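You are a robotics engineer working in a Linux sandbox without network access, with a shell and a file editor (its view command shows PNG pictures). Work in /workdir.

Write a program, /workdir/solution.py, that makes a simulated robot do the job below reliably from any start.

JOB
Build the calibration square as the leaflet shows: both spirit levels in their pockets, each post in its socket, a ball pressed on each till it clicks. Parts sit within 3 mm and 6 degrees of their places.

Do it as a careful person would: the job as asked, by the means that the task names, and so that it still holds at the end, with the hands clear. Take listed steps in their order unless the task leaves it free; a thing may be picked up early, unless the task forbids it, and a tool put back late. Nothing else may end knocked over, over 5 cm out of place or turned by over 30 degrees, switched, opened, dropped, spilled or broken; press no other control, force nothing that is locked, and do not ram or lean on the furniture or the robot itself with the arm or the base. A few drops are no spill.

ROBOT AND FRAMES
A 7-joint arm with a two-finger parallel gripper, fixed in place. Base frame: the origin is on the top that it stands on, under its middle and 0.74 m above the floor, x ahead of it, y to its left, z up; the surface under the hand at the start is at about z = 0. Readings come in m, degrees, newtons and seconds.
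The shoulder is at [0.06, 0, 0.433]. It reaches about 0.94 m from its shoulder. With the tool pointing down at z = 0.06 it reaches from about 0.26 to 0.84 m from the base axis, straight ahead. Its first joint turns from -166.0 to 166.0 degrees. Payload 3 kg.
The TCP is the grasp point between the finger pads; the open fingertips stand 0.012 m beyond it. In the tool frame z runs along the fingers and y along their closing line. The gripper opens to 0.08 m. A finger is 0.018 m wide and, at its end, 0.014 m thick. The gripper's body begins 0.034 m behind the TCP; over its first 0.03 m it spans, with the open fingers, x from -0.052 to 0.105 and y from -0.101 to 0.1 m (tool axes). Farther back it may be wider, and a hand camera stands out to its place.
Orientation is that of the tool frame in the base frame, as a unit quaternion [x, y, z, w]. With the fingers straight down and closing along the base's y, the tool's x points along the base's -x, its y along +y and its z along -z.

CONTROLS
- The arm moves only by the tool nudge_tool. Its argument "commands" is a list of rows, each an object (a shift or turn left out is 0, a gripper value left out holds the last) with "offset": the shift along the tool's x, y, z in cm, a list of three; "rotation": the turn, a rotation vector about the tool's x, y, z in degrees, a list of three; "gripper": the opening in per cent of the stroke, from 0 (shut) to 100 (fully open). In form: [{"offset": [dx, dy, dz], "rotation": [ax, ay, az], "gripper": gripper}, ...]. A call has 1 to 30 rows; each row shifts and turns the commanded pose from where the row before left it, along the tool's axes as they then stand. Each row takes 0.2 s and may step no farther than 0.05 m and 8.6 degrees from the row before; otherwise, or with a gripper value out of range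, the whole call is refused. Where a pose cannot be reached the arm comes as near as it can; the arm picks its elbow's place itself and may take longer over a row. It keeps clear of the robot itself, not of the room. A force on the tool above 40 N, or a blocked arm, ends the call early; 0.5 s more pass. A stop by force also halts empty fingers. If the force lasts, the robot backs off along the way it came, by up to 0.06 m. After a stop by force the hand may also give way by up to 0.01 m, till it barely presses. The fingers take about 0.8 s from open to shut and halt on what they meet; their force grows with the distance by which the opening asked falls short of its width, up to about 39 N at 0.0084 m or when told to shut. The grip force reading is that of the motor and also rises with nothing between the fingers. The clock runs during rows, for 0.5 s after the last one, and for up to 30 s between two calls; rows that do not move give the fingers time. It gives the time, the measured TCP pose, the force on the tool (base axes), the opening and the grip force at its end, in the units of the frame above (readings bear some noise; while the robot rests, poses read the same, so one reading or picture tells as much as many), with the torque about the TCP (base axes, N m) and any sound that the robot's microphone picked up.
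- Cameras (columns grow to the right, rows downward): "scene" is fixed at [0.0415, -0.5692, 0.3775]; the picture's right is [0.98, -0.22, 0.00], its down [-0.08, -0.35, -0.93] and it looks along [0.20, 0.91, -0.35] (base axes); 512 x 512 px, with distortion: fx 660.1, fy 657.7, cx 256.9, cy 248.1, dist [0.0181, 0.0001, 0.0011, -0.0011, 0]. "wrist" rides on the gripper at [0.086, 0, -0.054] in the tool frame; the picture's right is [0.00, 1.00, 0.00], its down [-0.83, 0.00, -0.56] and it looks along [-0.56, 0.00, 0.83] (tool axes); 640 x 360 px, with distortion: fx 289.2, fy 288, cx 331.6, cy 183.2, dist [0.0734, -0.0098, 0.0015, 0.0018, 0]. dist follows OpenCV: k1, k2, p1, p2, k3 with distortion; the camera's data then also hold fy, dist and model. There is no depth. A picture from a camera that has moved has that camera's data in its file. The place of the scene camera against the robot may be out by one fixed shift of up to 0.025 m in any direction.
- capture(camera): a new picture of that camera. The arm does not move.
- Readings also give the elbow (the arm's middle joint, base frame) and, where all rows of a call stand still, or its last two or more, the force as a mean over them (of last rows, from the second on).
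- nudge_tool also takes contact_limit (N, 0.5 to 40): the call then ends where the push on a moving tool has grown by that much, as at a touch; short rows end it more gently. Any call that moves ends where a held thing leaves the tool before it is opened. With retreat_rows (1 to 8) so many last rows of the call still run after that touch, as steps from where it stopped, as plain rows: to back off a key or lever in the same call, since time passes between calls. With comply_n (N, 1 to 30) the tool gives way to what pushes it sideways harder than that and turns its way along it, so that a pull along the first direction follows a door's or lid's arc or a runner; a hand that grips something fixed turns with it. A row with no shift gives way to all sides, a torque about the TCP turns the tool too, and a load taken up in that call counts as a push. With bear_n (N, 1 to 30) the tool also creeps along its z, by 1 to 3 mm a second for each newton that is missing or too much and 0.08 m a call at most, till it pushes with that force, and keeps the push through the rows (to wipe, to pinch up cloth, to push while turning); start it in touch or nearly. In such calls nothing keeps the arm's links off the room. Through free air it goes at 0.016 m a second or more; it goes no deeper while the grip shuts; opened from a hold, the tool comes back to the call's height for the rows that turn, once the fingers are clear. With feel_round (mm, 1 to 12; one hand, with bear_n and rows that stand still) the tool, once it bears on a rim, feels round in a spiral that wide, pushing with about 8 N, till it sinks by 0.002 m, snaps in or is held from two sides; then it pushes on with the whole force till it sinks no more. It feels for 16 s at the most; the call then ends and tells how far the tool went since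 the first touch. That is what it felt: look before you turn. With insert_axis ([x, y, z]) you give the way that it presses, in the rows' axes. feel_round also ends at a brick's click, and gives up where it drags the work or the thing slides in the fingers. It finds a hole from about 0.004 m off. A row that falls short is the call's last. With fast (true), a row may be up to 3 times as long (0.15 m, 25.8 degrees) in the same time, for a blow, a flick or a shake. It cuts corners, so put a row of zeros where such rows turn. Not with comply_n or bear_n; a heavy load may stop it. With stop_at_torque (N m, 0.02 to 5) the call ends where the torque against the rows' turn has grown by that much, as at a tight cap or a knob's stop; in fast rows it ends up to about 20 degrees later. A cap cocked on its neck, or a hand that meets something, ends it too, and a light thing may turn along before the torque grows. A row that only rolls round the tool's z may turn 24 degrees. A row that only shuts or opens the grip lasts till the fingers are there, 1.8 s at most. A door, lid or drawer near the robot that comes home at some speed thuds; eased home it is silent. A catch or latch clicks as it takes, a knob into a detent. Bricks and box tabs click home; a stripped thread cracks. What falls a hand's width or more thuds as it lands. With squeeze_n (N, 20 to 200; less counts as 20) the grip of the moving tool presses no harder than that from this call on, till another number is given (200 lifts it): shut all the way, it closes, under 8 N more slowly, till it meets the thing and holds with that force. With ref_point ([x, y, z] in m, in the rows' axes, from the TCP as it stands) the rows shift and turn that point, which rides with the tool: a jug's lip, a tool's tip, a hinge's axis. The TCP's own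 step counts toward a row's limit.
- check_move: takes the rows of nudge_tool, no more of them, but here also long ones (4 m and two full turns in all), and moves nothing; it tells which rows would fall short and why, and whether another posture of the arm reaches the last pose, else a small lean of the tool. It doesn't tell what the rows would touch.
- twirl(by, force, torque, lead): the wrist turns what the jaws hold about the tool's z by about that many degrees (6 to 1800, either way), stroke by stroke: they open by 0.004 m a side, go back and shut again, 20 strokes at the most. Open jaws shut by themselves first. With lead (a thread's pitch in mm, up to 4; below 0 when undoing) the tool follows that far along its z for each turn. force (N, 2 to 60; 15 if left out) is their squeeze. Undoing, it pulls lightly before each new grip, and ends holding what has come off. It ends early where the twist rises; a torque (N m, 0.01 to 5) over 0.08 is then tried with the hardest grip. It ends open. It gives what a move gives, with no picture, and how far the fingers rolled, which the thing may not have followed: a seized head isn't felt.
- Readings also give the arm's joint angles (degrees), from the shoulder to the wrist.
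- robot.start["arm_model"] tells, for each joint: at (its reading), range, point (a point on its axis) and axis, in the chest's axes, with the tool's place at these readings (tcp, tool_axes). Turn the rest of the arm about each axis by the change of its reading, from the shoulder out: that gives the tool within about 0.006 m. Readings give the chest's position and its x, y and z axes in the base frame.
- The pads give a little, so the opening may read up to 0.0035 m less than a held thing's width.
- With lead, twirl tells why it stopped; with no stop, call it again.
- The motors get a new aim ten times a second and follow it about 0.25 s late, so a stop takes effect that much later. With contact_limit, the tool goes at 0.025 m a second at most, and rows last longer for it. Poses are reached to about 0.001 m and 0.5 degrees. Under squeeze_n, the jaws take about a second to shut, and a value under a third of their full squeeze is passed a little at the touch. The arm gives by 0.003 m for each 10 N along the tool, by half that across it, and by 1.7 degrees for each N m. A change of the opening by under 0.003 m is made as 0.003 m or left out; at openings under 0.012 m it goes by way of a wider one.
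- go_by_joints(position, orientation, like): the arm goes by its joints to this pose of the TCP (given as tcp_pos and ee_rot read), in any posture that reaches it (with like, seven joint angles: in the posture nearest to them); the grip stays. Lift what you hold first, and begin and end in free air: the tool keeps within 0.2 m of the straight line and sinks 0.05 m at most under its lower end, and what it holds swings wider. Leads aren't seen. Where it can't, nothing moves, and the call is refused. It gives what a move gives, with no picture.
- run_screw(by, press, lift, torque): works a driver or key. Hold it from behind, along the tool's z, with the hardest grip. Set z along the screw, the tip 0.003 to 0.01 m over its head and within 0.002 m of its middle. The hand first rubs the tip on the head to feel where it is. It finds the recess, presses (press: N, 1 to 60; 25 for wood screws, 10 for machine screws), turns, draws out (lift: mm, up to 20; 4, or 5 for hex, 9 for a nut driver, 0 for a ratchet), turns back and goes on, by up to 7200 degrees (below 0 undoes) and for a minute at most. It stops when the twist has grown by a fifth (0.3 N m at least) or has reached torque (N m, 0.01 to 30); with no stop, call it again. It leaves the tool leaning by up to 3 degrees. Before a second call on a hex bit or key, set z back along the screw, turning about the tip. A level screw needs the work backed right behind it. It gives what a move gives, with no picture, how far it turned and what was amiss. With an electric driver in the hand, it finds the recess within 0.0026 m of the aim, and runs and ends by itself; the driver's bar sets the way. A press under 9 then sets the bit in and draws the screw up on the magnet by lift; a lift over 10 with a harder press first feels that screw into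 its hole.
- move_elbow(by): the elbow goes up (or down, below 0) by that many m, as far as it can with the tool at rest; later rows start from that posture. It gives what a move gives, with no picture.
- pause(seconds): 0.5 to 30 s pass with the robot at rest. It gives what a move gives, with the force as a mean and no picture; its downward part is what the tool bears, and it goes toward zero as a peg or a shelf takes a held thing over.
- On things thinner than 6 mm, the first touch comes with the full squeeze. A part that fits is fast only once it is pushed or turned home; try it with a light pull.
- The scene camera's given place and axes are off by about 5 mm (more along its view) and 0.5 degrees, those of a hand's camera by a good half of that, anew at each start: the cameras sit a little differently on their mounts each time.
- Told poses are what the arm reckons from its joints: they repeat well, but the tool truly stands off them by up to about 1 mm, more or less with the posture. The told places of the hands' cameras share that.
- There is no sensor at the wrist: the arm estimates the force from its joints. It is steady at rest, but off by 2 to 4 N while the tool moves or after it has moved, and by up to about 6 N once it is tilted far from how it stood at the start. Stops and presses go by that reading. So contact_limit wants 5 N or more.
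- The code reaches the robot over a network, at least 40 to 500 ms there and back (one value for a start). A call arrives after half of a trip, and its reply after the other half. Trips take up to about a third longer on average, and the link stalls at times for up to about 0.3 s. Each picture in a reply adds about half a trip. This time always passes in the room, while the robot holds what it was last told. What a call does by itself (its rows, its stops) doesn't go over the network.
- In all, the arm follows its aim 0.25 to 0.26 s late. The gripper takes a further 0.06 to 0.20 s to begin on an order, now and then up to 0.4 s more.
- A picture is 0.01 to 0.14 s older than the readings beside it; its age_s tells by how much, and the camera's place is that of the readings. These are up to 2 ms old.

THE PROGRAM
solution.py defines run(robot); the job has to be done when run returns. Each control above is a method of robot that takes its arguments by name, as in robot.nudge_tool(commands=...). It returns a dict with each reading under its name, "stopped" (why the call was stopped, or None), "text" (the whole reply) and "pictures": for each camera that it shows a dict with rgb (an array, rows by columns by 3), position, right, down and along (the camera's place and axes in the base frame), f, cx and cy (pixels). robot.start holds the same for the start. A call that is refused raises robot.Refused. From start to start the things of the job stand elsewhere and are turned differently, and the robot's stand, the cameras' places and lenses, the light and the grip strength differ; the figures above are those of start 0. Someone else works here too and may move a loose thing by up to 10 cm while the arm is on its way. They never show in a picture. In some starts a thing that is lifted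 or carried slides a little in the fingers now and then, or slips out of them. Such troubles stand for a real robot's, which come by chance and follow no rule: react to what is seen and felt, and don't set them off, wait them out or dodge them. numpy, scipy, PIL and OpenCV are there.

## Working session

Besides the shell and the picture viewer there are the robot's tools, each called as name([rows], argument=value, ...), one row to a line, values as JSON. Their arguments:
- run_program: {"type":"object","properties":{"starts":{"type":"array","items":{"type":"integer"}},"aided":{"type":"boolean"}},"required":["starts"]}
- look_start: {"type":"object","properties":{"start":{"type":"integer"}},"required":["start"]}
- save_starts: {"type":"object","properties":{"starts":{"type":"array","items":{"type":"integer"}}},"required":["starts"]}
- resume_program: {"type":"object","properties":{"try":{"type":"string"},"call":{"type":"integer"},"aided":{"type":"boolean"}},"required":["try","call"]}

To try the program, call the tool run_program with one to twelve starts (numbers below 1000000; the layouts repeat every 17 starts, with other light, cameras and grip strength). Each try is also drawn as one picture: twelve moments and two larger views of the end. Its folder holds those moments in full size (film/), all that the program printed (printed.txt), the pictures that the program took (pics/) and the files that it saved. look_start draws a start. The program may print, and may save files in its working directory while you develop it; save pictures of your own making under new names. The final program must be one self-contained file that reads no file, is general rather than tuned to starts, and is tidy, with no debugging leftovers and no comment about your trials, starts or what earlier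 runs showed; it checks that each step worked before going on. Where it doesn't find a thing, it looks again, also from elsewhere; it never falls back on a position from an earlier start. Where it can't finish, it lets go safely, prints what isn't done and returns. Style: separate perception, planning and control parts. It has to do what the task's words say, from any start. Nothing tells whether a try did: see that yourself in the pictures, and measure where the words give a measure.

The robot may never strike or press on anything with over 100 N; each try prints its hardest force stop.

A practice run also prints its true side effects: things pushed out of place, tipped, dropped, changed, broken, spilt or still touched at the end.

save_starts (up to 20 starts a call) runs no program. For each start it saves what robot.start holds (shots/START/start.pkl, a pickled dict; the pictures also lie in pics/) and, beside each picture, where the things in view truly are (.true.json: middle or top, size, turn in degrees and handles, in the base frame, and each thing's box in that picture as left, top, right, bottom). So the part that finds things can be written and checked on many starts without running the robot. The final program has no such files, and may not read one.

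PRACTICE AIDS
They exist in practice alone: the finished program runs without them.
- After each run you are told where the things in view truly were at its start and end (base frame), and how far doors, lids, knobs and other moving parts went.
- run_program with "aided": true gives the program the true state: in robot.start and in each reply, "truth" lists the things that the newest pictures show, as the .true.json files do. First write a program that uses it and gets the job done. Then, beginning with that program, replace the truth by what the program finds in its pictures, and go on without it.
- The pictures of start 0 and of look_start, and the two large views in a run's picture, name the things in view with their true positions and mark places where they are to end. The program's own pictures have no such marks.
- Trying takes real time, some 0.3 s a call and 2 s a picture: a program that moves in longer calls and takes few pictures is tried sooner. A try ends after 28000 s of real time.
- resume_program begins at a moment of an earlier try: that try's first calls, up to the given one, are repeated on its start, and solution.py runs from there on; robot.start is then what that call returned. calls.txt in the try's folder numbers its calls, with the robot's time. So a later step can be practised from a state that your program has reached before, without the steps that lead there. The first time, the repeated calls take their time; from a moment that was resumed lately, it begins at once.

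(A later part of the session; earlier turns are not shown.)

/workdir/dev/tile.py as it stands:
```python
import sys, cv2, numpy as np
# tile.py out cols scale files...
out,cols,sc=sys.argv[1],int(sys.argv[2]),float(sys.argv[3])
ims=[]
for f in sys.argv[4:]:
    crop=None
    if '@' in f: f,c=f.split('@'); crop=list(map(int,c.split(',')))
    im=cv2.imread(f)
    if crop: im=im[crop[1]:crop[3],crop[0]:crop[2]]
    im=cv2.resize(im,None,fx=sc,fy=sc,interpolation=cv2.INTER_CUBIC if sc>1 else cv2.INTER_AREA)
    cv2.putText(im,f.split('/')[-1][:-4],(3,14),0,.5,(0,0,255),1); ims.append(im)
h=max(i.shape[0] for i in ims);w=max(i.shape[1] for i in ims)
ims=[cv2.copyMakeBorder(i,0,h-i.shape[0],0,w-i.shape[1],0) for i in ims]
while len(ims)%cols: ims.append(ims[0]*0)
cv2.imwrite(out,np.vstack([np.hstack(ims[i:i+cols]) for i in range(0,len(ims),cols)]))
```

View /workdir/dev/a.png

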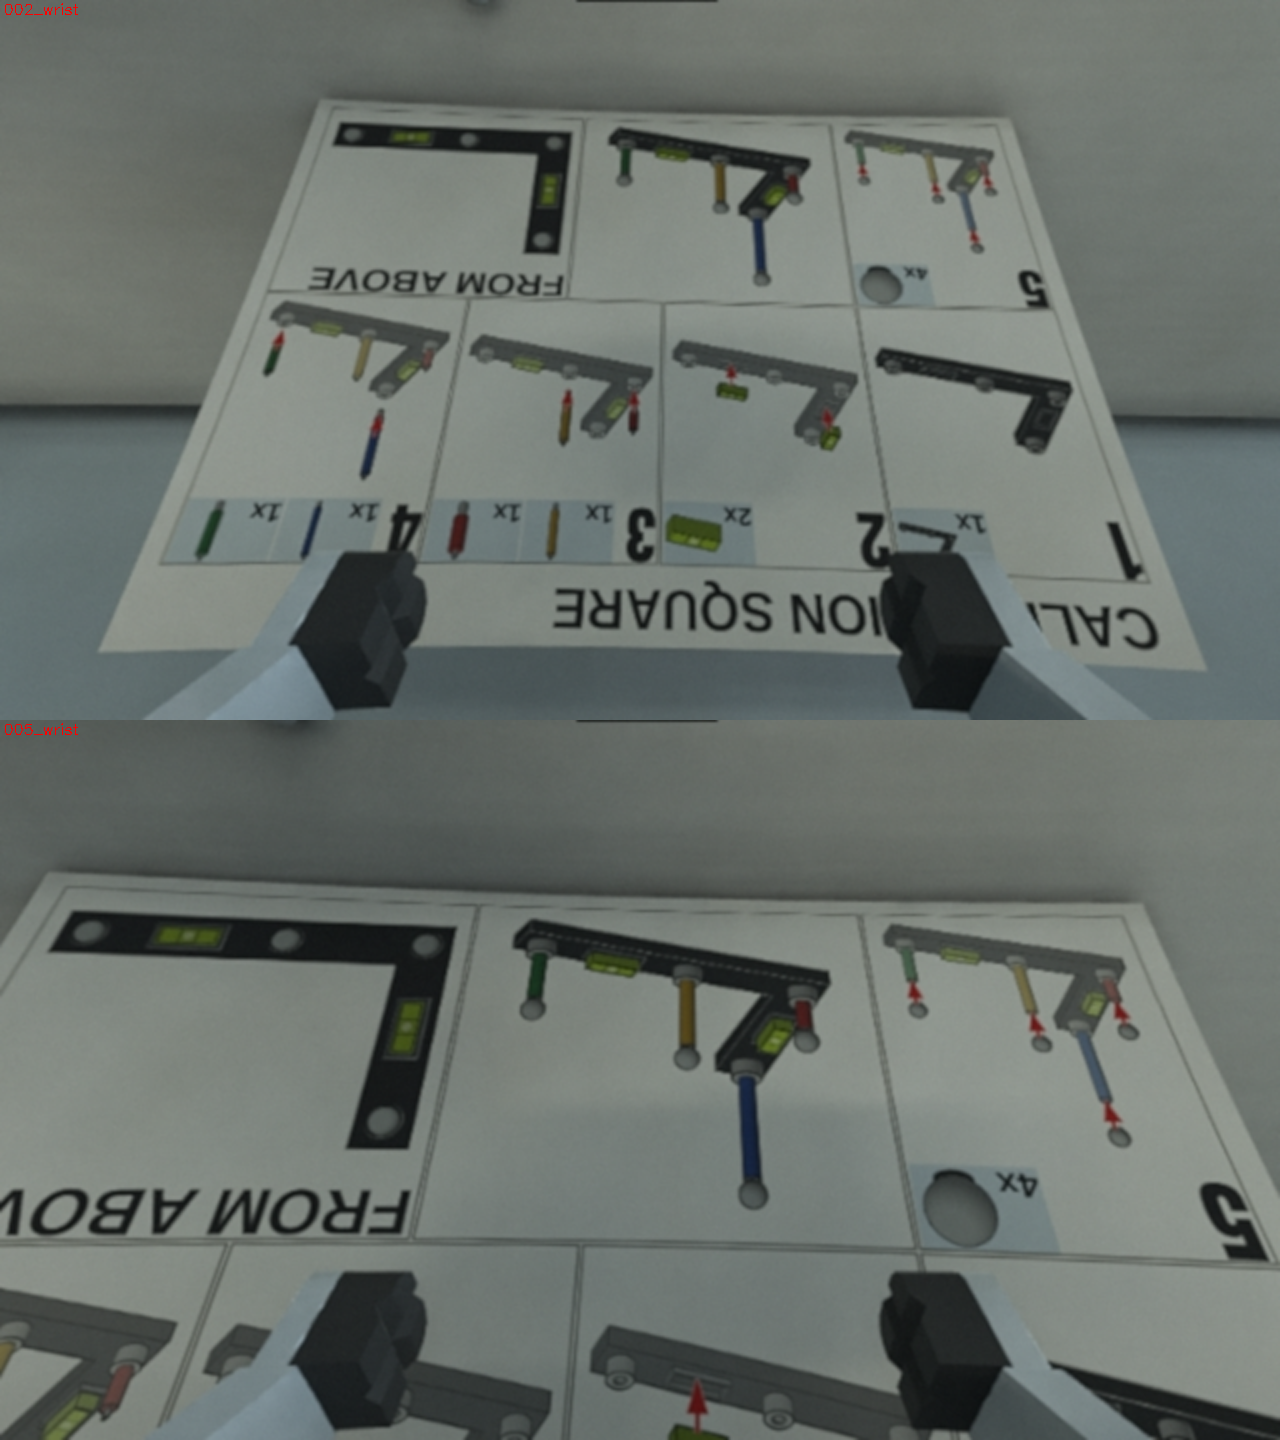

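View /workdir/dev/b.png

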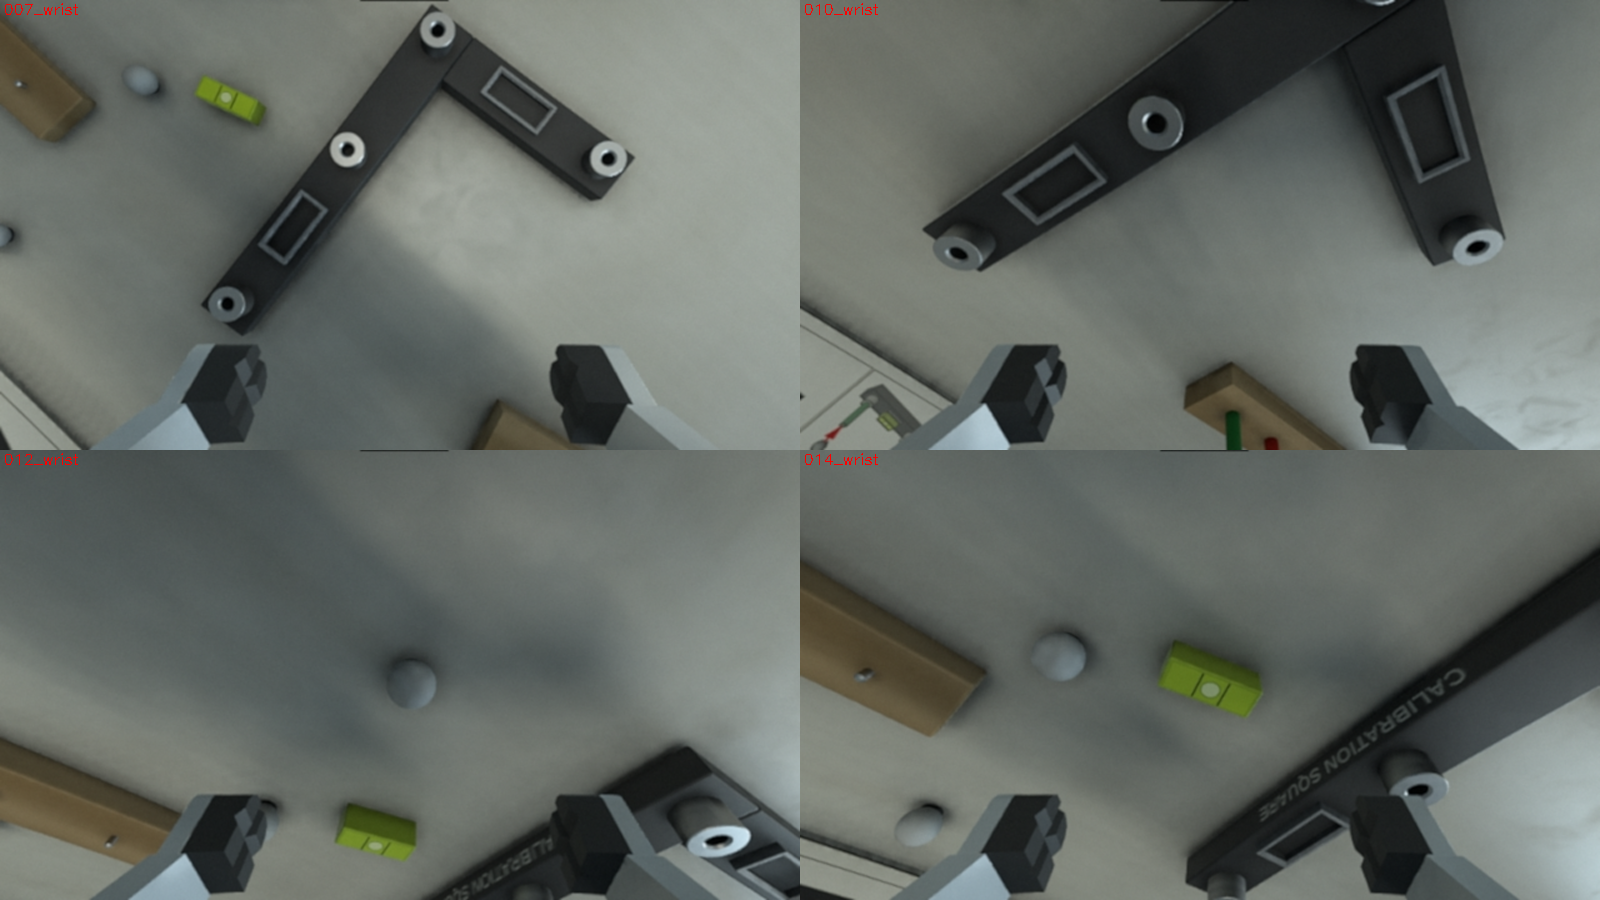

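```bash
cd /workdir
cat > dev/xlib.py <<'E'
import numpy as np, time, pickle
from scipy.spatial.transform import Rotation as Rot
CAM=np.array([.086,0,-.054]); AL=np.array([-.562,0,.827])
def pose_R(az,tilt=0):
    az=np.radians(az)
    x=np.array([np.cos(az),np.sin(az),0]); z=np.array([0,0,-1.]); y=np.cross(z,x)
    return np.c_[x,y,z]@Rot.from_euler('y',tilt,degrees=True).as_matrix()
class X:
    def __init__(s,robot):
        s.r=robot; s.last=robot.start; s.log=[('start',{},robot.start)]
    def call(s,name,**k):
        r=getattr(s.r,name)(**k); s.log.append((name,k,r))
        if 'tcp_pos' in r: s.last=r
        return r
    def save(s): pickle.dump(s.log,open('log.pkl','wb'))
    @property
    def p(s): return np.array(s.last['tcp_pos'])
    @property
    def R(s): return Rot.from_quat(s.last['ee_rot']).as_matrix()
    def show(s,tag=''):
        r=s.last; t=[l for l in r['text'].split('\n') if not l.startswith(('clock','tcp_pos','ee_rot','ft_force','wrist_t','grip_w','finger_f','joint','elbow','chest'))]
        print(tag,r['clock'],r['tcp_pos'],r['ee_rot'],'F',r['ft_force'],'w',r['grip_width'],r['finger_force'],t)
    def joints(s,p,R,like=None):
        k={} if like is None else dict(like=like)
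        try: return s.call('go_by_joints',position=list(map(float,p)),orientation=list(Rot.from_matrix(R).as_quat()),**k)
        except s.r.Refused as e: print('refused',p,e)
    def move(s,p,R=None,step=.04,grip=None,wait=0,**k):
        R0=s.R; p0=s.p; R=R0 if R is None else R
        rv=Rot.from_matrix(R0.T@R).as_rotvec(degrees=True)
        n=int(max(1,np.ceil(np.linalg.norm(np.array(p)-p0)/step),np.ceil(np.linalg.norm(rv)/8)))
        rows=[];Rc=R0
        for i in range(n):
            row=dict(offset=list(Rc.T@(np.array(p)-p0)/n*100),rotation=list(rv/n))
            if grip is not None: row['gripper']=grip
            rows.append(row); Rc=Rc@Rot.from_rotvec(rv/n,degrees=True).as_matrix()
        rows+=[{}]*wait
        for i in range(0,len(rows),30): r=s.call('nudge_tool',commands=rows[i:i+30],**k)
        return r
    def grip(s,g,**k): return s.call('nudge_tool',commands=[dict(gripper=g)],**k)
    def cap(s,c='wrist'): return s.call('capture',camera=c)
    def look(s,target,az,tilt,dist,how='move'):
        R=pose_R(az,tilt); p=np.array(target)-R@AL*dist-R@CAM
        (s.move if how=='move' else s.joints)(p,R); s.call('pause',seconds=.5); s.show('look'); s.cap()
E
cat dev/xlib.py > solution.py; cat >> solution.py <<'E'
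def run(robot):
    x=X(robot)
    x.move(x.p+[0,0,.05]); x.show()
    for i in range(3):
        x.call('nudge_tool',commands=[{}]); x.show('zero')
    for i in range(4):
        x.call('nudge_tool',commands=[{'offset':[0.03,0,0]}]); x.show('.3mm')
    # frame views
    c=np.array([.214,.32,.02])
    for az,tilt,d in [(200,0,.25),(240,0,.22),(280,0,.2),(280,25,.25),(240,30,.2),(200,20,.2),(160,0,.22),(120,0,.22),(120,-15,.25)]:
        x.look(c+[.03,0,0],az,tilt,d)
    # plate views
    x.move([.35,.2,.35],pose_R(180)); 
    x.move([.35,.0,.3],pose_R(90)); x.cap()
    x.move([.33,.0,.25],pose_R(40)); x.cap()
    x.move([.33,-.1,.25],pose_R(90)); x.cap()
    x.move([.3,-.25,.3],pose_R(140)); x.cap()
    # hand before the scene camera
    P=[.17,-.30,.25]
    for az in (170,125,80,35,-10,-55):
        x.move(P,pose_R(az)); x.show('hand'); x.cap('scene'); x.cap()
    x.move(P,pose_R(80)); x.grip(20); x.show(); x.cap('scene'); x.cap()
    x.grip(0); x.show(); x.cap('scene'); x.cap()
    x.save()
E
```

```text
(no output)
```

run_program(starts=[0], aided=true)

```text
start 0: the program ran to its end; ended at 66 s after 69 calls; force stops 0; side effects: none; picture: runs/004_start0/film.png
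truly, at the start (base frame, m): calibration frame middle [0.214, 0.32, 0.016], turned -150.0 degrees; spirit level middle [0.228, 0.13, 0.008], turned 123.0 degrees; red post middle [0.282, 0.583, 0.032], turned -110.0 degrees; yellow post middle [0.316, 0.677, 0.052], turned -110.0 degrees; green post middle [0.265, 0.536, 0.042], turned -110.0 degrees; blue post middle [0.299, 0.63, 0.062], turned -110.0 degrees; marker ball middle [0.344, -0.079, 0.01], turned 83.0 degrees; marker ball middle [0.27, -0.127, 0.01], turned -97.0 degrees; marker ball middle [0.207, -0.027, 0.01], turned -175.0 degrees; marker ball middle [0.374, 0.046, 0.01], turned 158.0 degrees; post board middle [0.291, 0.606, 0.01], turned -110.0 degrees
truly, at the end (base frame, m): calibration frame middle [0.214, 0.32, 0.016], turned -150.0 degrees; spirit level middle [0.158, 0.09, 0.008], turned 156.0 degrees; spirit level middle [0.228, 0.13, 0.008], turned 123.0 degrees; red post middle [0.282, 0.583, 0.032], turned -110.0 degrees; yellow post middle [0.316, 0.677, 0.052], turned -110.0 degrees; green post middle [0.265, 0.536, 0.042], turned -110.0 degrees; blue post middle [0.299, 0.63, 0.062], turned -110.0 degrees; marker ball middle [0.344, -0.079, 0.01], turned 83.0 degrees; marker ball middle [0.27, -0.127, 0.01], turned -97.0 degrees; marker ball middle [0.207, -0.027, 0.01], turned -175.0 degrees; marker ball middle [0.374, 0.046, 0.01], turned 158.0 degrees; leaflet middle [0.535, 0.384, 0.133], turned -87.0 degrees; ball board middle [0.3, 0.04, 0.009], turned -90.0 degrees; post board middle [0.291, 0.606, 0.01], turned -110.0 degrees
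15] [0.764, -0.645, 0.001, 0.001] F [0.6, 1.4, 1.7] w 0.08 0.0 ['mean force: [0.55, 1.49, 1.61]']
look 22.2 [0.2412, 0.3342, 0.1818] [0.749, -0.626, 0.165, 0.137] F [0.0, 1.8, -0.5] w 0.08 0.2 ['mean force: [-0.19, 2.07, -0.48]']
look 26.0 [0.2603, 0.3488, 0.1299] [-0.483, 0.837, -0.128, -0.224] F [-0.5, 3.0, 0.4] w 0.08 0.0 ['mean force: [-0.37, 3.0, 0.34]']
look 29.7 [0.2568, 0.3249, 0.134] [-0.171, 0.97, -0.033, -0.171] F [0.6, 3.4, 0.1] w 0.08 0.1 ['mean force: [0.59, 3.47, 0.11]']
look 33.6 [0.2085, 0.3327, 0.1477] [0.174, 0.985, 0.003, -0.003] F [0.9, 2.5, -0.3] w 0.08 0.0 ['mean force: [0.86, 2.75, -0.18]']
look 37.2 [0.2248, 0.3524, 0.1474] [0.499, 0.866, -0.002, 0.001] F [1.7, 2.2, 0.2] w 0.08 0.1 ['mean force: [1.88, 2.16, 0.22]']
look 40.2 [0.1983, 0.4, 0.153] [0.495, 0.859, -0.063, 0.114] F [-0.1, 3.0, 0.2] w 0.08 0.1 ['mean force: [-0.03, 3.16, 0.26]']
hand 49.6 [0.2608, 0.3174, 0.2349] [0.3, 0.951, -0.039, 0.07] F [-0.9, 3.7, 0.2] w 0.08 0.1 ["out of reach, approached as far as the arm can: row 1 (row 1: the arm would meet the robot's body; short by 0.039 m and 2.0 degrees)"]
hand 51.5 [0.2608, 0.3174, 0.2349] [0.3, 0.951, -0.039, 0.07] F [-0.7, 3.7, 0.4] w 0.08 0.0 ["out of reach, approached as far as the arm can: row 1 (row 1: the arm would meet the robot's body; short by 0.039 m and 1.0 degrees)"]
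hand 53.4 [0.2608, 0.3174, 0.2349] [0.3, 0.951, -0.039, 0.07] F [-0.8, 3.7, 0.1] w 0.08 0.1 ["out of reach, approached as far as the arm can: row 1 (row 1: the arm would meet the robot's body; short by 0.039 m and 4.0 degrees)"]
hand 55.4 [0.2608, 0.3175, 0.2349] [0.3, 0.951, -0.039, 0.07] F [-1.0, 3.7, 0.2] w 0.08 0.1 ["out of reach, approached as far as the arm can: row 1 (row 1: the arm would meet the robot's body; short by 0.039 m and 7.0 degrees)"]
hand 57.4 [0.2608, 0.3175, 0.2349] [0.3, 0.951, -0.039, 0.07] F [-0.8, 3.8, 0.4] w 0.08 0.1 ["out of reach, approached as far as the arm can: row 1 (row 1: the arm would meet the robot's body; short by 0.031 m and 8.0 degrees)"]
hand 59.3 [0.2608, 0.3175, 0.2349] [0.3, 0.951, -0.039, 0.07] F [-0.9, 3.7, 0.3] w 0.08 0.0 ["out of reach, approached as far as the arm can: row 1 (row 1: the arm would meet the robot's body; short by 0.03 m and 8.0 degrees)"]
 62.8 [0.2608, 0.3174, 0.2349] [0.3, 0.951, -0.039, 0.07] F [-1.0, 3.6, 0.2] w 0.0165 0.1 ['mean force: [-0.78, 3.62, 0.3]']
 65.1 [0.2608, 0.3174, 0.2349] [0.3, 0.951, -0.039, 0.07] F [-0.7, 3.5, 0.3] w 0.0 27.0 ['mean force: [-0.79, 3.63, 0.26]']
```

```bash
cd /workdir; head -24 runs/004_start0/printed.txt | cut -c1-250; ls runs/004_start0 runs/004_start0/pics | grep -v json | tr '\n' ' '
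```

```text
 1.1 [0.1316, 0.4333, 0.3929] [-0.001, 1.0, 0.0, 0.0] F [0.9, 3.4, -0.4] w 0.08 0.0 []
zero 2.1 [0.1317, 0.4333, 0.3925] [-0.001, 1.0, 0.0, 0.0] F [0.9, 3.2, -0.5] w 0.08 0.1 ['mean force: [0.81, 3.31, -0.44]']
zero 3.1 [0.1316, 0.4333, 0.3926] [-0.001, 1.0, 0.0, 0.0] F [1.0, 3.2, -0.4] w 0.08 0.0 ['mean force: [0.8, 3.29, -0.44]']
zero 4.1 [0.1317, 0.4333, 0.3926] [-0.001, 1.0, 0.0, 0.0] F [0.7, 3.1, -0.4] w 0.08 0.0 ['mean force: [0.8, 3.32, -0.43]']
.3mm 5.2 [0.1317, 0.4333, 0.3926] [-0.001, 1.0, 0.0, 0.0] F [0.8, 3.5, -0.6] w 0.08 0.1 []
.3mm 6.2 [0.1316, 0.4333, 0.3926] [-0.001, 1.0, 0.0, 0.0] F [0.9, 3.3, -0.5] w 0.08 0.1 []
.3mm 7.2 [0.1308, 0.4334, 0.3925] [-0.001, 1.0, 0.0, 0.0] F [1.3, 3.4, 0.2] w 0.08 0.1 []
.3mm 8.2 [0.1308, 0.4333, 0.3925] [-0.001, 1.0, 0.0, 0.0] F [1.2, 3.4, 0.2] w 0.08 0.1 []
look 11.8 [0.1928, 0.301, 0.1729] [-0.174, 0.985, -0.002, -0.001] F [-0.8, 1.6, -0.1] w 0.08 0.1 ['mean force: [-0.93, 1.48, 0.08]']
look 15.3 [0.2243, 0.2875, 0.1482] [-0.5, 0.866, 0.0, 0.001] F [1.0, 4.8, 2.2] w 0.08 0.0 ['mean force: [0.9, 4.88, 2.14]']
look 18.9 [0.2493, 0.2942, 0.1315] [0.764, -0.645, 0.001, 0.001] F [0.6, 1.4, 1.7] w 0.08 0.0 ['mean force: [0.55, 1.49, 1.61]']
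look 22.2 [0.2412, 0.3342, 0.1818] [0.749, -0.626, 0.165, 0.137] F [0.0, 1.8, -0.5] w 0.08 0.2 ['mean force: [-0.19, 2.07, -0.48]']
look 26.0 [0.2603, 0.3488, 0.1299] [-0.483, 0.837, -0.128, -0.224] F [-0.5, 3.0, 0.4] w 0.08 0.0 ['mean force: [-0.37, 3.0, 0.34]']
look 29.7 [0.2568, 0.3249, 0.134] [-0.171, 0.97, -0.033, -0.171] F [0.6, 3.4, 0.1] w 0.08 0.1 ['mean force: [0.59, 3.47, 0.11]']
look 33.6 [0.2085, 0.3327, 0.1477] [0.174, 0.985, 0.003, -0.003] F [0.9, 2.5, -0.3] w 0.08 0.0 ['mean force: [0.86, 2.75, -0.18]']
look 37.2 [0.2248, 0.3524, 0.1474] [0.499, 0.866, -0.002, 0.001] F [1.7, 2.2, 0.2] w 0.08 0.1 ['mean force: [1.88, 2.16, 0.22]']
look 40.2 [0.1983, 0.4, 0.153] [0.495, 0.859, -0.063, 0.114] F [-0.1, 3.0, 0.2] w 0.08 0.1 ['mean force: [-0.03, 3.16, 0.26]']
hand 49.6 [0.2608, 0.3174, 0.2349] [0.3, 0.951, -0.039, 0.07] F [-0.9, 3.7, 0.2] w 0.08 0.1 ["out of reach, approached as far as the arm can: row 1 (row 1: the arm would meet the robot's body; short by 0.039 m and 2.0 degrees)"]
hand 51.5 [0.2608, 0.3174, 0.2349] [0.3, 0.951, -0.039, 0.07] F [-0.7, 3.7, 0.4] w 0.08 0.0 ["out of reach, approached as far as the arm can: row 1 (row 1: the arm would meet the robot's body; short by 0.039 m and 1.0 degrees)"]
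hand 53.4 [0.2608, 0.3174, 0.2349] [0.3, 0.951, -0.039, 0.07] F [-0.8, 3.7, 0.1] w 0.08 0.1 ["out of reach, approached as far as the arm can: row 1 (row 1: the arm would meet the robot's body; short by 0.039 m and 4.0 degrees)"]
hand 55.4 [0.2608, 0.3175, 0.2349] [0.3, 0.951, -0.039, 0.07] F [-1.0, 3.7, 0.2] w 0.08 0.1 ["out of reach, approached as far as the arm can: row 1 (row 1: the arm would meet the robot's body; short by 0.039 m and 7.0 degrees)"]
hand 57.4 [0.2608, 0.3175, 0.2349] [0.3, 0.951, -0.039, 0.07] F [-0.8, 3.8, 0.4] w 0.08 0.1 ["out of reach, approached as far as the arm can: row 1 (row 1: the arm would meet the robot's body; short by 0.031 m and 8.0 degrees)"]
hand 59.3 [0.2608, 0.3175, 0.2349] [0.3, 0.951, -0.039, 0.07] F [-0.9, 3.7, 0.3] w 0.08 0.0 ["out of reach, approached as far as the arm can: row 1 (row 1: the arm would meet the robot's body; short by 0.03 m and 8.0 degrees)"]
 62.8 [0.2608, 0.3174, 0.2349] [0.3, 0.951, -0.039, 0.07] F [-1.0, 3.6, 0.2] w 0.0165 0.1 ['mean force: [-0.78, 3.62, 0.3]']
runs/004_start0: calls.txt film film.png log.pkl pics printed.txt solution.py  runs/004_start0/pics: 000_scene.png 000_wrist.png 013_wrist.png 016_wrist.png 020_wrist.png 024_wrist.png 028_wrist.png 031_wrist.png 035_wrist.png 038_wrist.png 042_wrist.png 046_wrist.png 048_wrist.png 050_wrist.png 053_wrist.png 055_scene.png 056_wrist.png 058_scene.png 059_wrist.png 061_scene.png 062_wrist.png 064_scene.png 065_wrist.png 067_scene.png 068_wrist.png 070_scene.png 071_wrist.png 074_scene.png 075_wrist.png 077_scene.png 078_wrist.png 
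```

View /workdir/runs/004_start0/film.png

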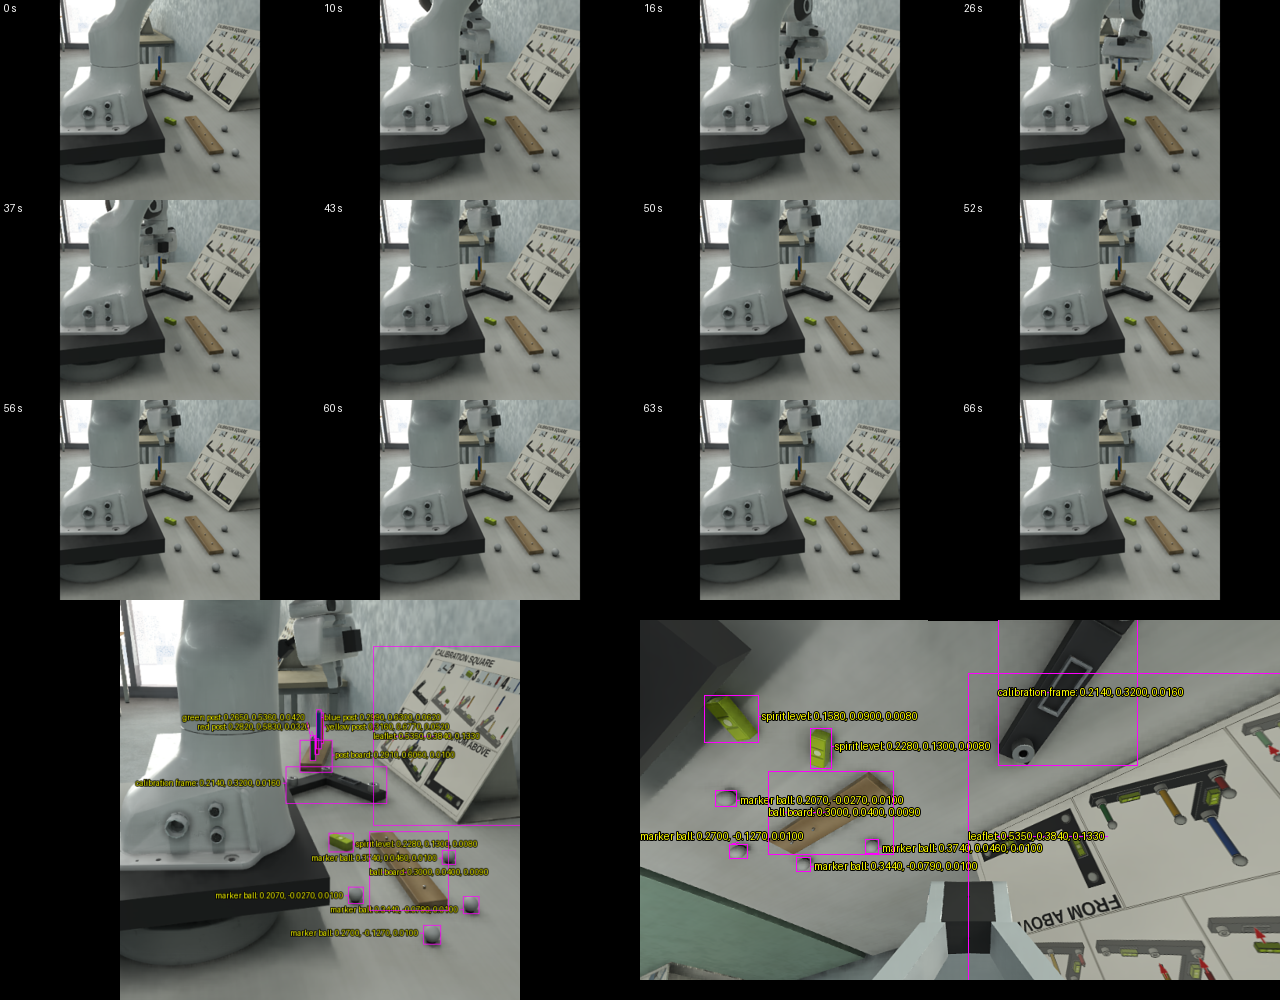

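```bash
cd /workdir; cat > dev/cam.py <<'E'
import numpy as np, cv2, pickle, json
def K(c): return np.array([[c['f'],0,c['cx']],[0,c['fy'],c['cy']],[0,0,1.]])
def RC(c): return np.c_[c['right'],c['down'],c['along']]
def ray(c,uv):
    n=cv2.undistortPoints(np.array(uv,float).reshape(-1,1,2),K(c),np.array(c['dist'],float)).reshape(-1,2)
    return np.c_[n,np.ones(len(n))]@RC(c).T
def onz(c,uv,z):
    d=ray(c,uv);p=np.array(c['position']);return p+d*((z-p[2])/d[:,2])[:,None]
def proj(c,P):
    Q=(np.array(P,float).reshape(-1,3)-c['position'])@RC(c)
    return cv2.projectPoints(Q,np.zeros(3),np.zeros(3),K(c),np.array(c['dist'],float))[0].reshape(-1,2)
def start(i): return pickle.load(open(f'/workdir/shots/{i}/start.pkl','rb'))
E
cd dev; python3 -c "
from cam import *
import pickle
np.set_printoptions(precision=4,suppress=True)
c=start(0)['pictures']['wrist']; print(onz(c,[(115,102),(0,100),(82,0)],.1), onz(c,[(134,94)],.06), onz(c,[(134,94)],.07))
c=start(2)['pictures']['wrist']; print(onz(c,[(89,136),(0,136),(5,0)],.1))
c=start(1)['pictures']['scene']; print(onz(c,[(47,218),(227,203),(47,185),(200,180),(172,180)],.1))
c=start(12)['pictures']['scene']; print(onz(c,[(51,240),(213,222),(48,205),(182,197),(158,197)],.1))
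c=start(3)['pictures']['scene']; print(onz(c,[(21,733-512),(193,713-512),(2,695-512)],.1))
c=start(13)['pictures']['scene']; print(onz(c,[(326,227),(485,243)],.1))
L=pickle.load(open('../runs/004_start0/log.pkl','rb'))
from scipy.spatial.transform import Rotation as Rot
last=None
for n,k,r in L:
    if 'tcp_pos' in r: last=r
    if n=='capture' and k['camera']=='wrist':
        w=r['pictures']['wrist']; R=Rot.from_quat(last['ee_rot']).as_matrix()
        print(last['joint angles'],R.T@(w['position']-last['tcp_pos']),R.T@w['along'],R.T@w['right'])
" | head -50; P=../runs/004_start0/pics; python3 tile.py a.png 2 1 $P/013_wrist.png $P/020_wrist.png $P/024_wrist.png $P/035_wrist.png $P/042_wrist.png $P/046_wrist.png $P/075_wrist.png $P/078_wrist.png
```

```text
[[0.1484 0.2149 0.1   ]
 [0.1489 0.1087 0.1   ]
 [0.0629 0.226  0.1   ]] [[0.1525 0.2099 0.06  ]] [[0.1494 0.2166 0.07  ]]
[[0.1454 0.209  0.1   ]
 [0.1465 0.1246 0.1   ]
 [0.0293 0.2024 0.1   ]]
[[ 0.135  -0.1167  0.1   ]
 [ 0.1144  0.2332  0.1   ]
 [-0.2199 -0.1164  0.1   ]
 [-0.1716  0.245   0.1   ]
 [-0.1939  0.1786  0.1   ]]
[[ 0.1082 -0.1334  0.1   ]
 [ 0.1107  0.2248  0.1   ]
 [-0.2322 -0.1306  0.1   ]
 [-0.1841  0.2293  0.1   ]
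 [-0.212   0.165   0.1   ]]
[[-0.1816 -0.0228  0.1   ]
 [ 0.1479 -0.0862  0.1   ]
 [-0.1745  0.2047  0.1   ]]
[[ 0.1539  0.1843  0.1   ]
 [-0.1648  0.1286  0.1   ]]
[71.2, 2.5, -4.7, 167.9, 0.7, 9.8, 45.8] [ 0.0863  0.0003 -0.0539] [-0.5645  0.0003  0.8254] [-0.0013  1.     -0.0012]
[61.0, 9.2, -0.5, 166.5, 1.1, 4.2, -0.5] [ 0.0856 -0.0004 -0.0537] [-0.5629  0.0005  0.8265] [-0.0007  1.     -0.0011]
[50.6, 14.9, 2.9, 162.0, -14.8, 3.3, -31.4] [ 0.0859 -0.0003 -0.0537] [-0.5637 -0.0022  0.826 ] [-0.0014  1.      0.0016]
[64.8, 11.8, 1.1, 145.0, -19.7, 45.8, -17.8] [ 0.0855 -0.0007 -0.0541] [-0.5626 -0.0006  0.8267] [-0.0003  0.9999  0.0007]
[62.0, 26.0, -1.8, 132.6, 1.2, 51.3, -0.8] [ 0.0853  0.0001 -0.0544] [-0.5624 -0.0007  0.8268] [-0.0004  1.      0.0007]
[57.7, 18.5, -1.1, 146.3, 22.0, 33.7, 16.4] [ 0.0855  0.0001 -0.0539] [-0.5618  0.0011  0.8272] [-0.001   1.     -0.0021]
[81.7, 12.4, -10.9, 160.3, 20.4, 7.7, 70.9] [ 0.0861  0.0006 -0.0538] [-0.5629 -0.      0.8265] [-0.0008  1.     -0.0005]
[93.3, 15.8, -21.7, 155.1, 29.1, 11.9, 103.6] [ 0.0862  0.0004 -0.054 ] [-0.5615 -0.0001  0.8275] [-0.0004  1.     -0.0002]
[131.1, 30.0, -50.5, 143.0, 26.0, 31.9, 118.4] [ 0.0867  0.0006 -0.0538] [-0.5625 -0.0004  0.8268] [-0.0019  1.     -0.0008]
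[163.7, 26.6, -94.4, 157.2, 34.0, 33.9, 73.0] [ 0.0863  0.0005 -0.0542] [-0.5624 -0.0002  0.8269] [-0.0016  1.     -0.0008]
[163.7, 26.6, -94.4, 157.2, 34.0, 33.9, 73.0] [ 0.0863  0.0005 -0.0542] [-0.5624 -0.0002  0.8269] [-0.0016  1.     -0.0008]
[163.7, 26.6, -94.4, 157.2, 34.0, 33.9, 73.0] [ 0.0863  0.0006 -0.0542] [-0.5624 -0.0002  0.8269] [-0.0016  1.     -0.0008]
[163.7, 26.6, -94.4, 157.2, 34.0, 33.9, 73.0] [ 0.0863  0.0005 -0.0542] [-0.5624 -0.0002  0.8269] [-0.0015  0.9999 -0.0008]
[163.7, 26.6, -94.4, 157.2, 34.0, 33.9, 73.0] [ 0.0863  0.0005 -0.0542] [-0.5624 -0.0002  0.8269] [-0.0016  1.     -0.0008]
[163.7, 26.6, -94.4, 157.2, 34.0, 33.9, 73.0] [ 0.0863  0.0005 -0.0542] [-0.5624 -0.0002  0.8269] [-0.0016  1.     -0.0008]
[163.7, 26.6, -94.4, 157.2, 34.0, 33.9, 73.0] [ 0.0863  0.0005 -0.0542] [-0.5624 -0.0002  0.8269] [-0.0015  0.9999 -0.0008]
[163.7, 26.6, -94.4, 157.2, 34.0, 33.9, 73.0] [ 0.0863  0.0005 -0.0542] [-0.5624 -0.0002  0.8269] [-0.0015  0.9999 -0.0008]
[163.7, 26.6, -94.4, 157.2, 34.0, 33.9, 73.0] [ 0.0863  0.0005 -0.0542] [-0.5624 -0.0002  0.8269] [-0.0016  1.     -0.0008]
[163.7, 26.6, -94.4, 157.2, 34.0, 33.9, 73.0] [ 0.0863  0.0005 -0.0542] [-0.5624 -0.0002  0.8269] [-0.0016  1.     -0.0008]
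[163.7, 26.6, -94.4, 157.2, 34.0, 33.9, 73.0] [ 0.0863  0.0005 -0.0542] [-0.5624 -0.0002  0.8269] [-0.0016  1.     -0.0008]
[163.7, 26.6, -94.4, 157.2, 34.0, 33.9, 73.0] [ 0.0863  0.0005 -0.0542] [-0.5624 -0.0002  0.8269] [-0.0016  1.     -0.0008]
```

View /workdir/dev/a.png

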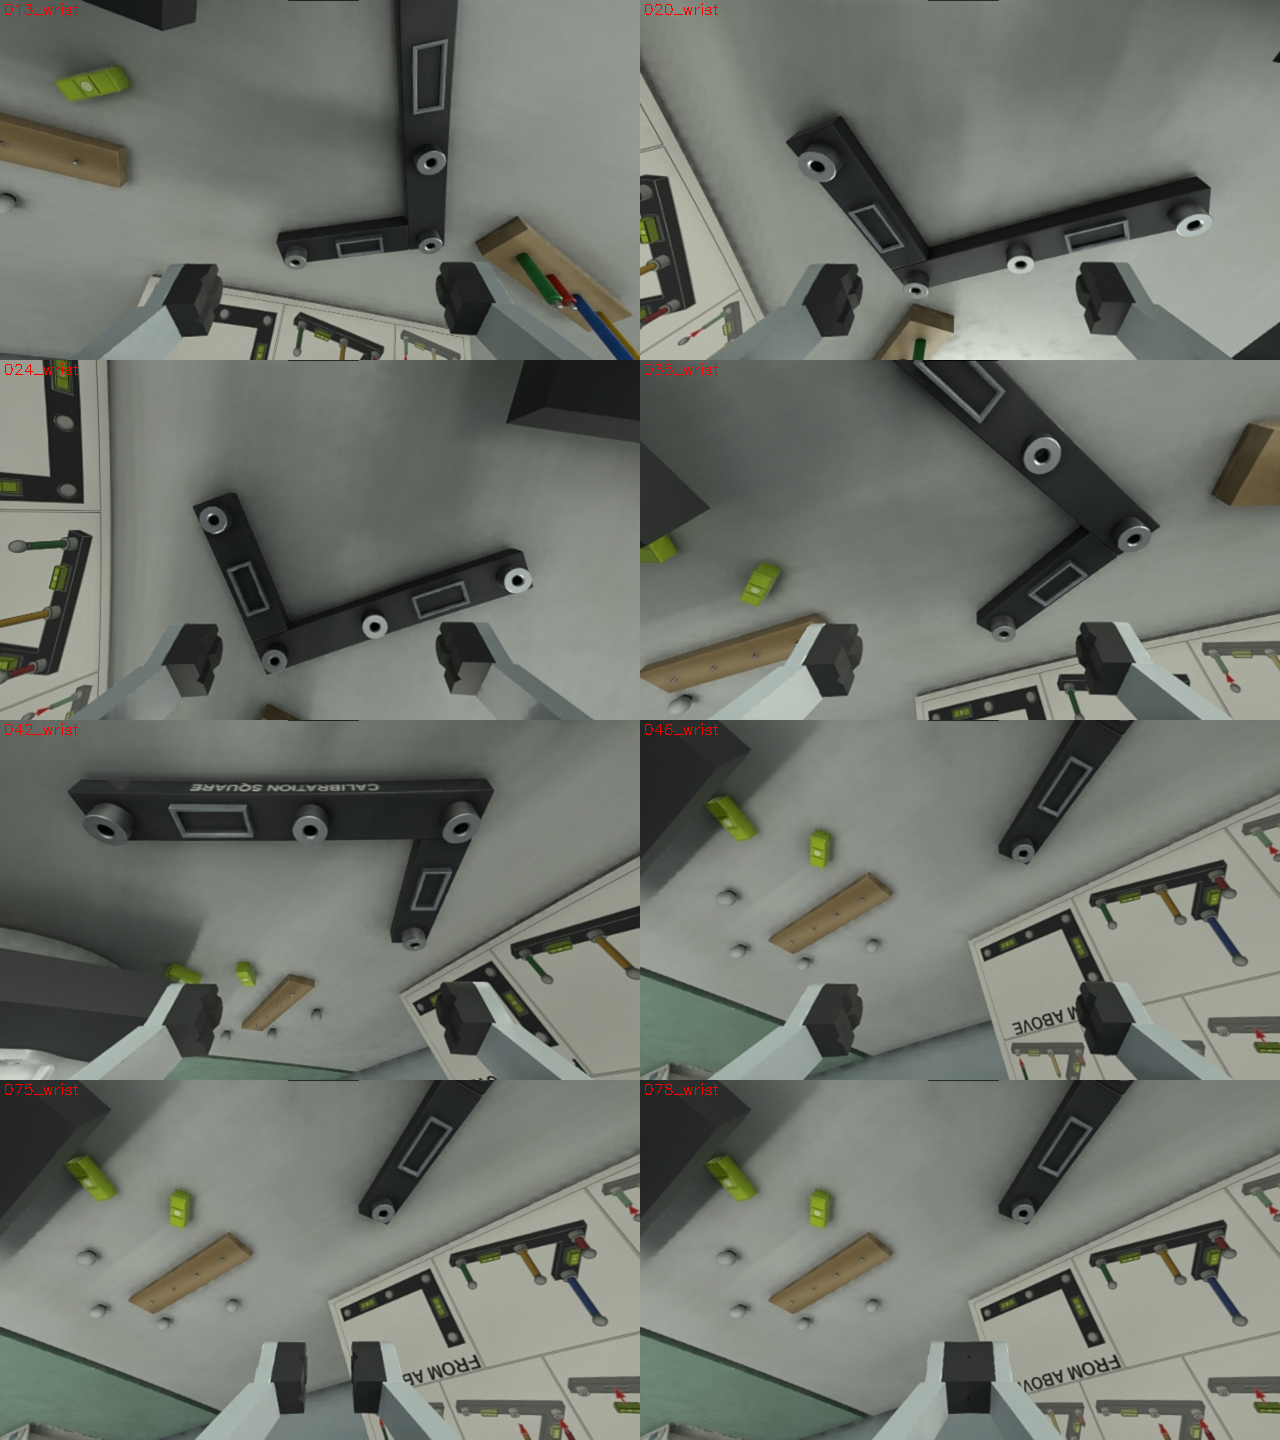

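```bash
cd /workdir/dev; cat >> cam.py <<'E'
from scipy.spatial.transform import Rotation as Rot
np.set_printoptions(precision=4,suppress=True,linewidth=160)
def views(run,cam='wrist'):
    L=pickle.load(open(f'/workdir/runs/{run}/log.pkl','rb')); out=[]
    for i,(n,k,r) in enumerate(L):
        if 'tcp_pos' in r: last=r
        if cam in r.get('pictures',{}):
            w=dict(r['pictures'][cam]); w['last']=last; w['call']=i; w['truth']=r.get('truth'); out.append(w)
    return out
def rectify(c,O,ex,ey,xr,yr,s):
    xs=np.arange(xr[0],xr[1],s); ys=np.arange(yr[1],yr[0],-s)
    X,Y=np.meshgrid(xs,ys); P=np.array(O)+X[...,None]*ex+Y[...,None]*ey
    uv=proj(c,P.reshape(-1,3)).reshape(len(ys),len(xs),2).astype(np.float32)
    return cv2.remap(c['rgb'],uv[...,0],uv[...,1],cv2.INTER_CUBIC)
def corrected(c,m):
    c=dict(c); R=RC(c); c['position']=c['position']+R@m[:3]; R=R@Rot.from_rotvec(m[3:6]).as_matrix()
    c['right'],c['down'],c['along']=R.T; return c
E
cat > ba0.py <<'E'
from cam import *
from scipy.optimize import least_squares
V=views('004_start0')[:11]
a=np.radians(-150); ex=np.array([np.cos(a),np.sin(a),0]); ey=np.array([-np.sin(a),np.cos(a),0])
C=np.array([.214,.32,.032])
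S=np.array([C+ex*x+ey*y for x,y in [(-.11,-.0675),(-.015,-.0675),(.11,-.0675),(-.11,.0675)]])
obs=[]
for i,v in enumerate(V):
    for j,s in enumerate(S):
        uv=proj(v,s)[0]
        if not(20<uv[0]<620 and 20<uv[1]<340): continue
        im=rectify(v,s,ex,ey,(-.02,.02),(-.02,.02),.0002).astype(np.float32).mean(2)
        X,Y=np.meshgrid(np.arange(-60,61),np.arange(-60,61)); r=np.hypot(X,Y)*.2
        T=np.where(r<4.3,0,np.where(r<11,1,.4)).astype(np.float32); T=cv2.GaussianBlur(T,(0,0),3)
        m=cv2.matchTemplate(im,T,cv2.TM_CCOEFF_NORMED); _,mx,_,(u,w)=cv2.minMaxLoc(m)
        p=s+ex*(-.02+(u+60)*.0002)+ey*(.02-(w+60)*.0002)
        if mx>.6: obs.append((i,j,proj(v,p)[0]))
print(len(obs))
def rigid(v):
    v=dict(v);R=Rot.from_quat(v['last']['ee_rot']).as_matrix()
    v['position']=np.array(v['last']['tcp_pos'])+R@[.086,0,-.054]
    v['right'],v['down'],v['along']=R@[0,1,0],R@[-.827,0,-.5622],R@[-.5622,0,.827]; return v
for name,VV in (('told',V),('rigid',[rigid(v) for v in V])):
    def res(x):
        W=[corrected(v,x[:6]) for v in VV];P=x[6:].reshape(4,3)
        return np.concatenate([proj(W[i],P[j])[0]-uv for i,j,uv in obs])
    s=least_squares(res,np.r_[np.zeros(6),S.ravel()],loss='soft_l1',f_scale=.5,x_scale=1e-3)
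    P=s.x[6:].reshape(4,3)
    print(name,s.x[:3]*1000,np.degrees(s.x[3:6]),np.sqrt(np.mean(s.fun**2)),np.median(abs(s.fun)))
    print((P-C)@np.c_[ex,ey,[0,0,1]]*1000)
    if name=='told': m=s.x[:6];PP=P
ex=(PP[2]-PP[0]);ex[2]=0;ex/=np.linalg.norm(ex);ey=np.cross([0,0,1],ex)
O=PP[0].copy();O[2]=PP[:,2].mean()-.012
ims=[]
for i in (4,7):
    im=rectify(corrected(V[i],m),O,ex,ey,(-.03,.25),(-.03,.17),.0002)
    im=np.clip((im/255.)**.7*330,0,255).astype(np.uint8)
    for k in range(0,1400,50): cv2.line(im,(k,0),(k,12),(255,0,0));cv2.line(im,(0,k),(12,k),(255,0,0))
    ims.append(im)
cv2.imwrite('a.png',ims[0][...,::-1])
E
python3 ba0.py
```

```text
25
told [ 1.7556  0.8368 -4.7494] [-0.106  -0.0439  0.2709] 0.19130948280177335 0.12984102477132353
[[-109.9334  -68.5838   -0.9452]
 [ -15.2181  -68.4323   -1.1461]
 [ 109.6982  -68.2118   -0.9092]
 [-110.0756   66.5002   -1.1164]]
rigid [ 1.3753  0.9956 -4.3581] [-0.0602 -0.01    0.139 ] 0.21233589825817242 0.11055593177280088
[[-108.8405  -68.2773   -0.849 ]
 [ -14.367   -67.7314   -1.0169]
 [ 110.1687  -67.1258   -0.5566]
 [-108.9745   66.4989   -0.2674]]
```

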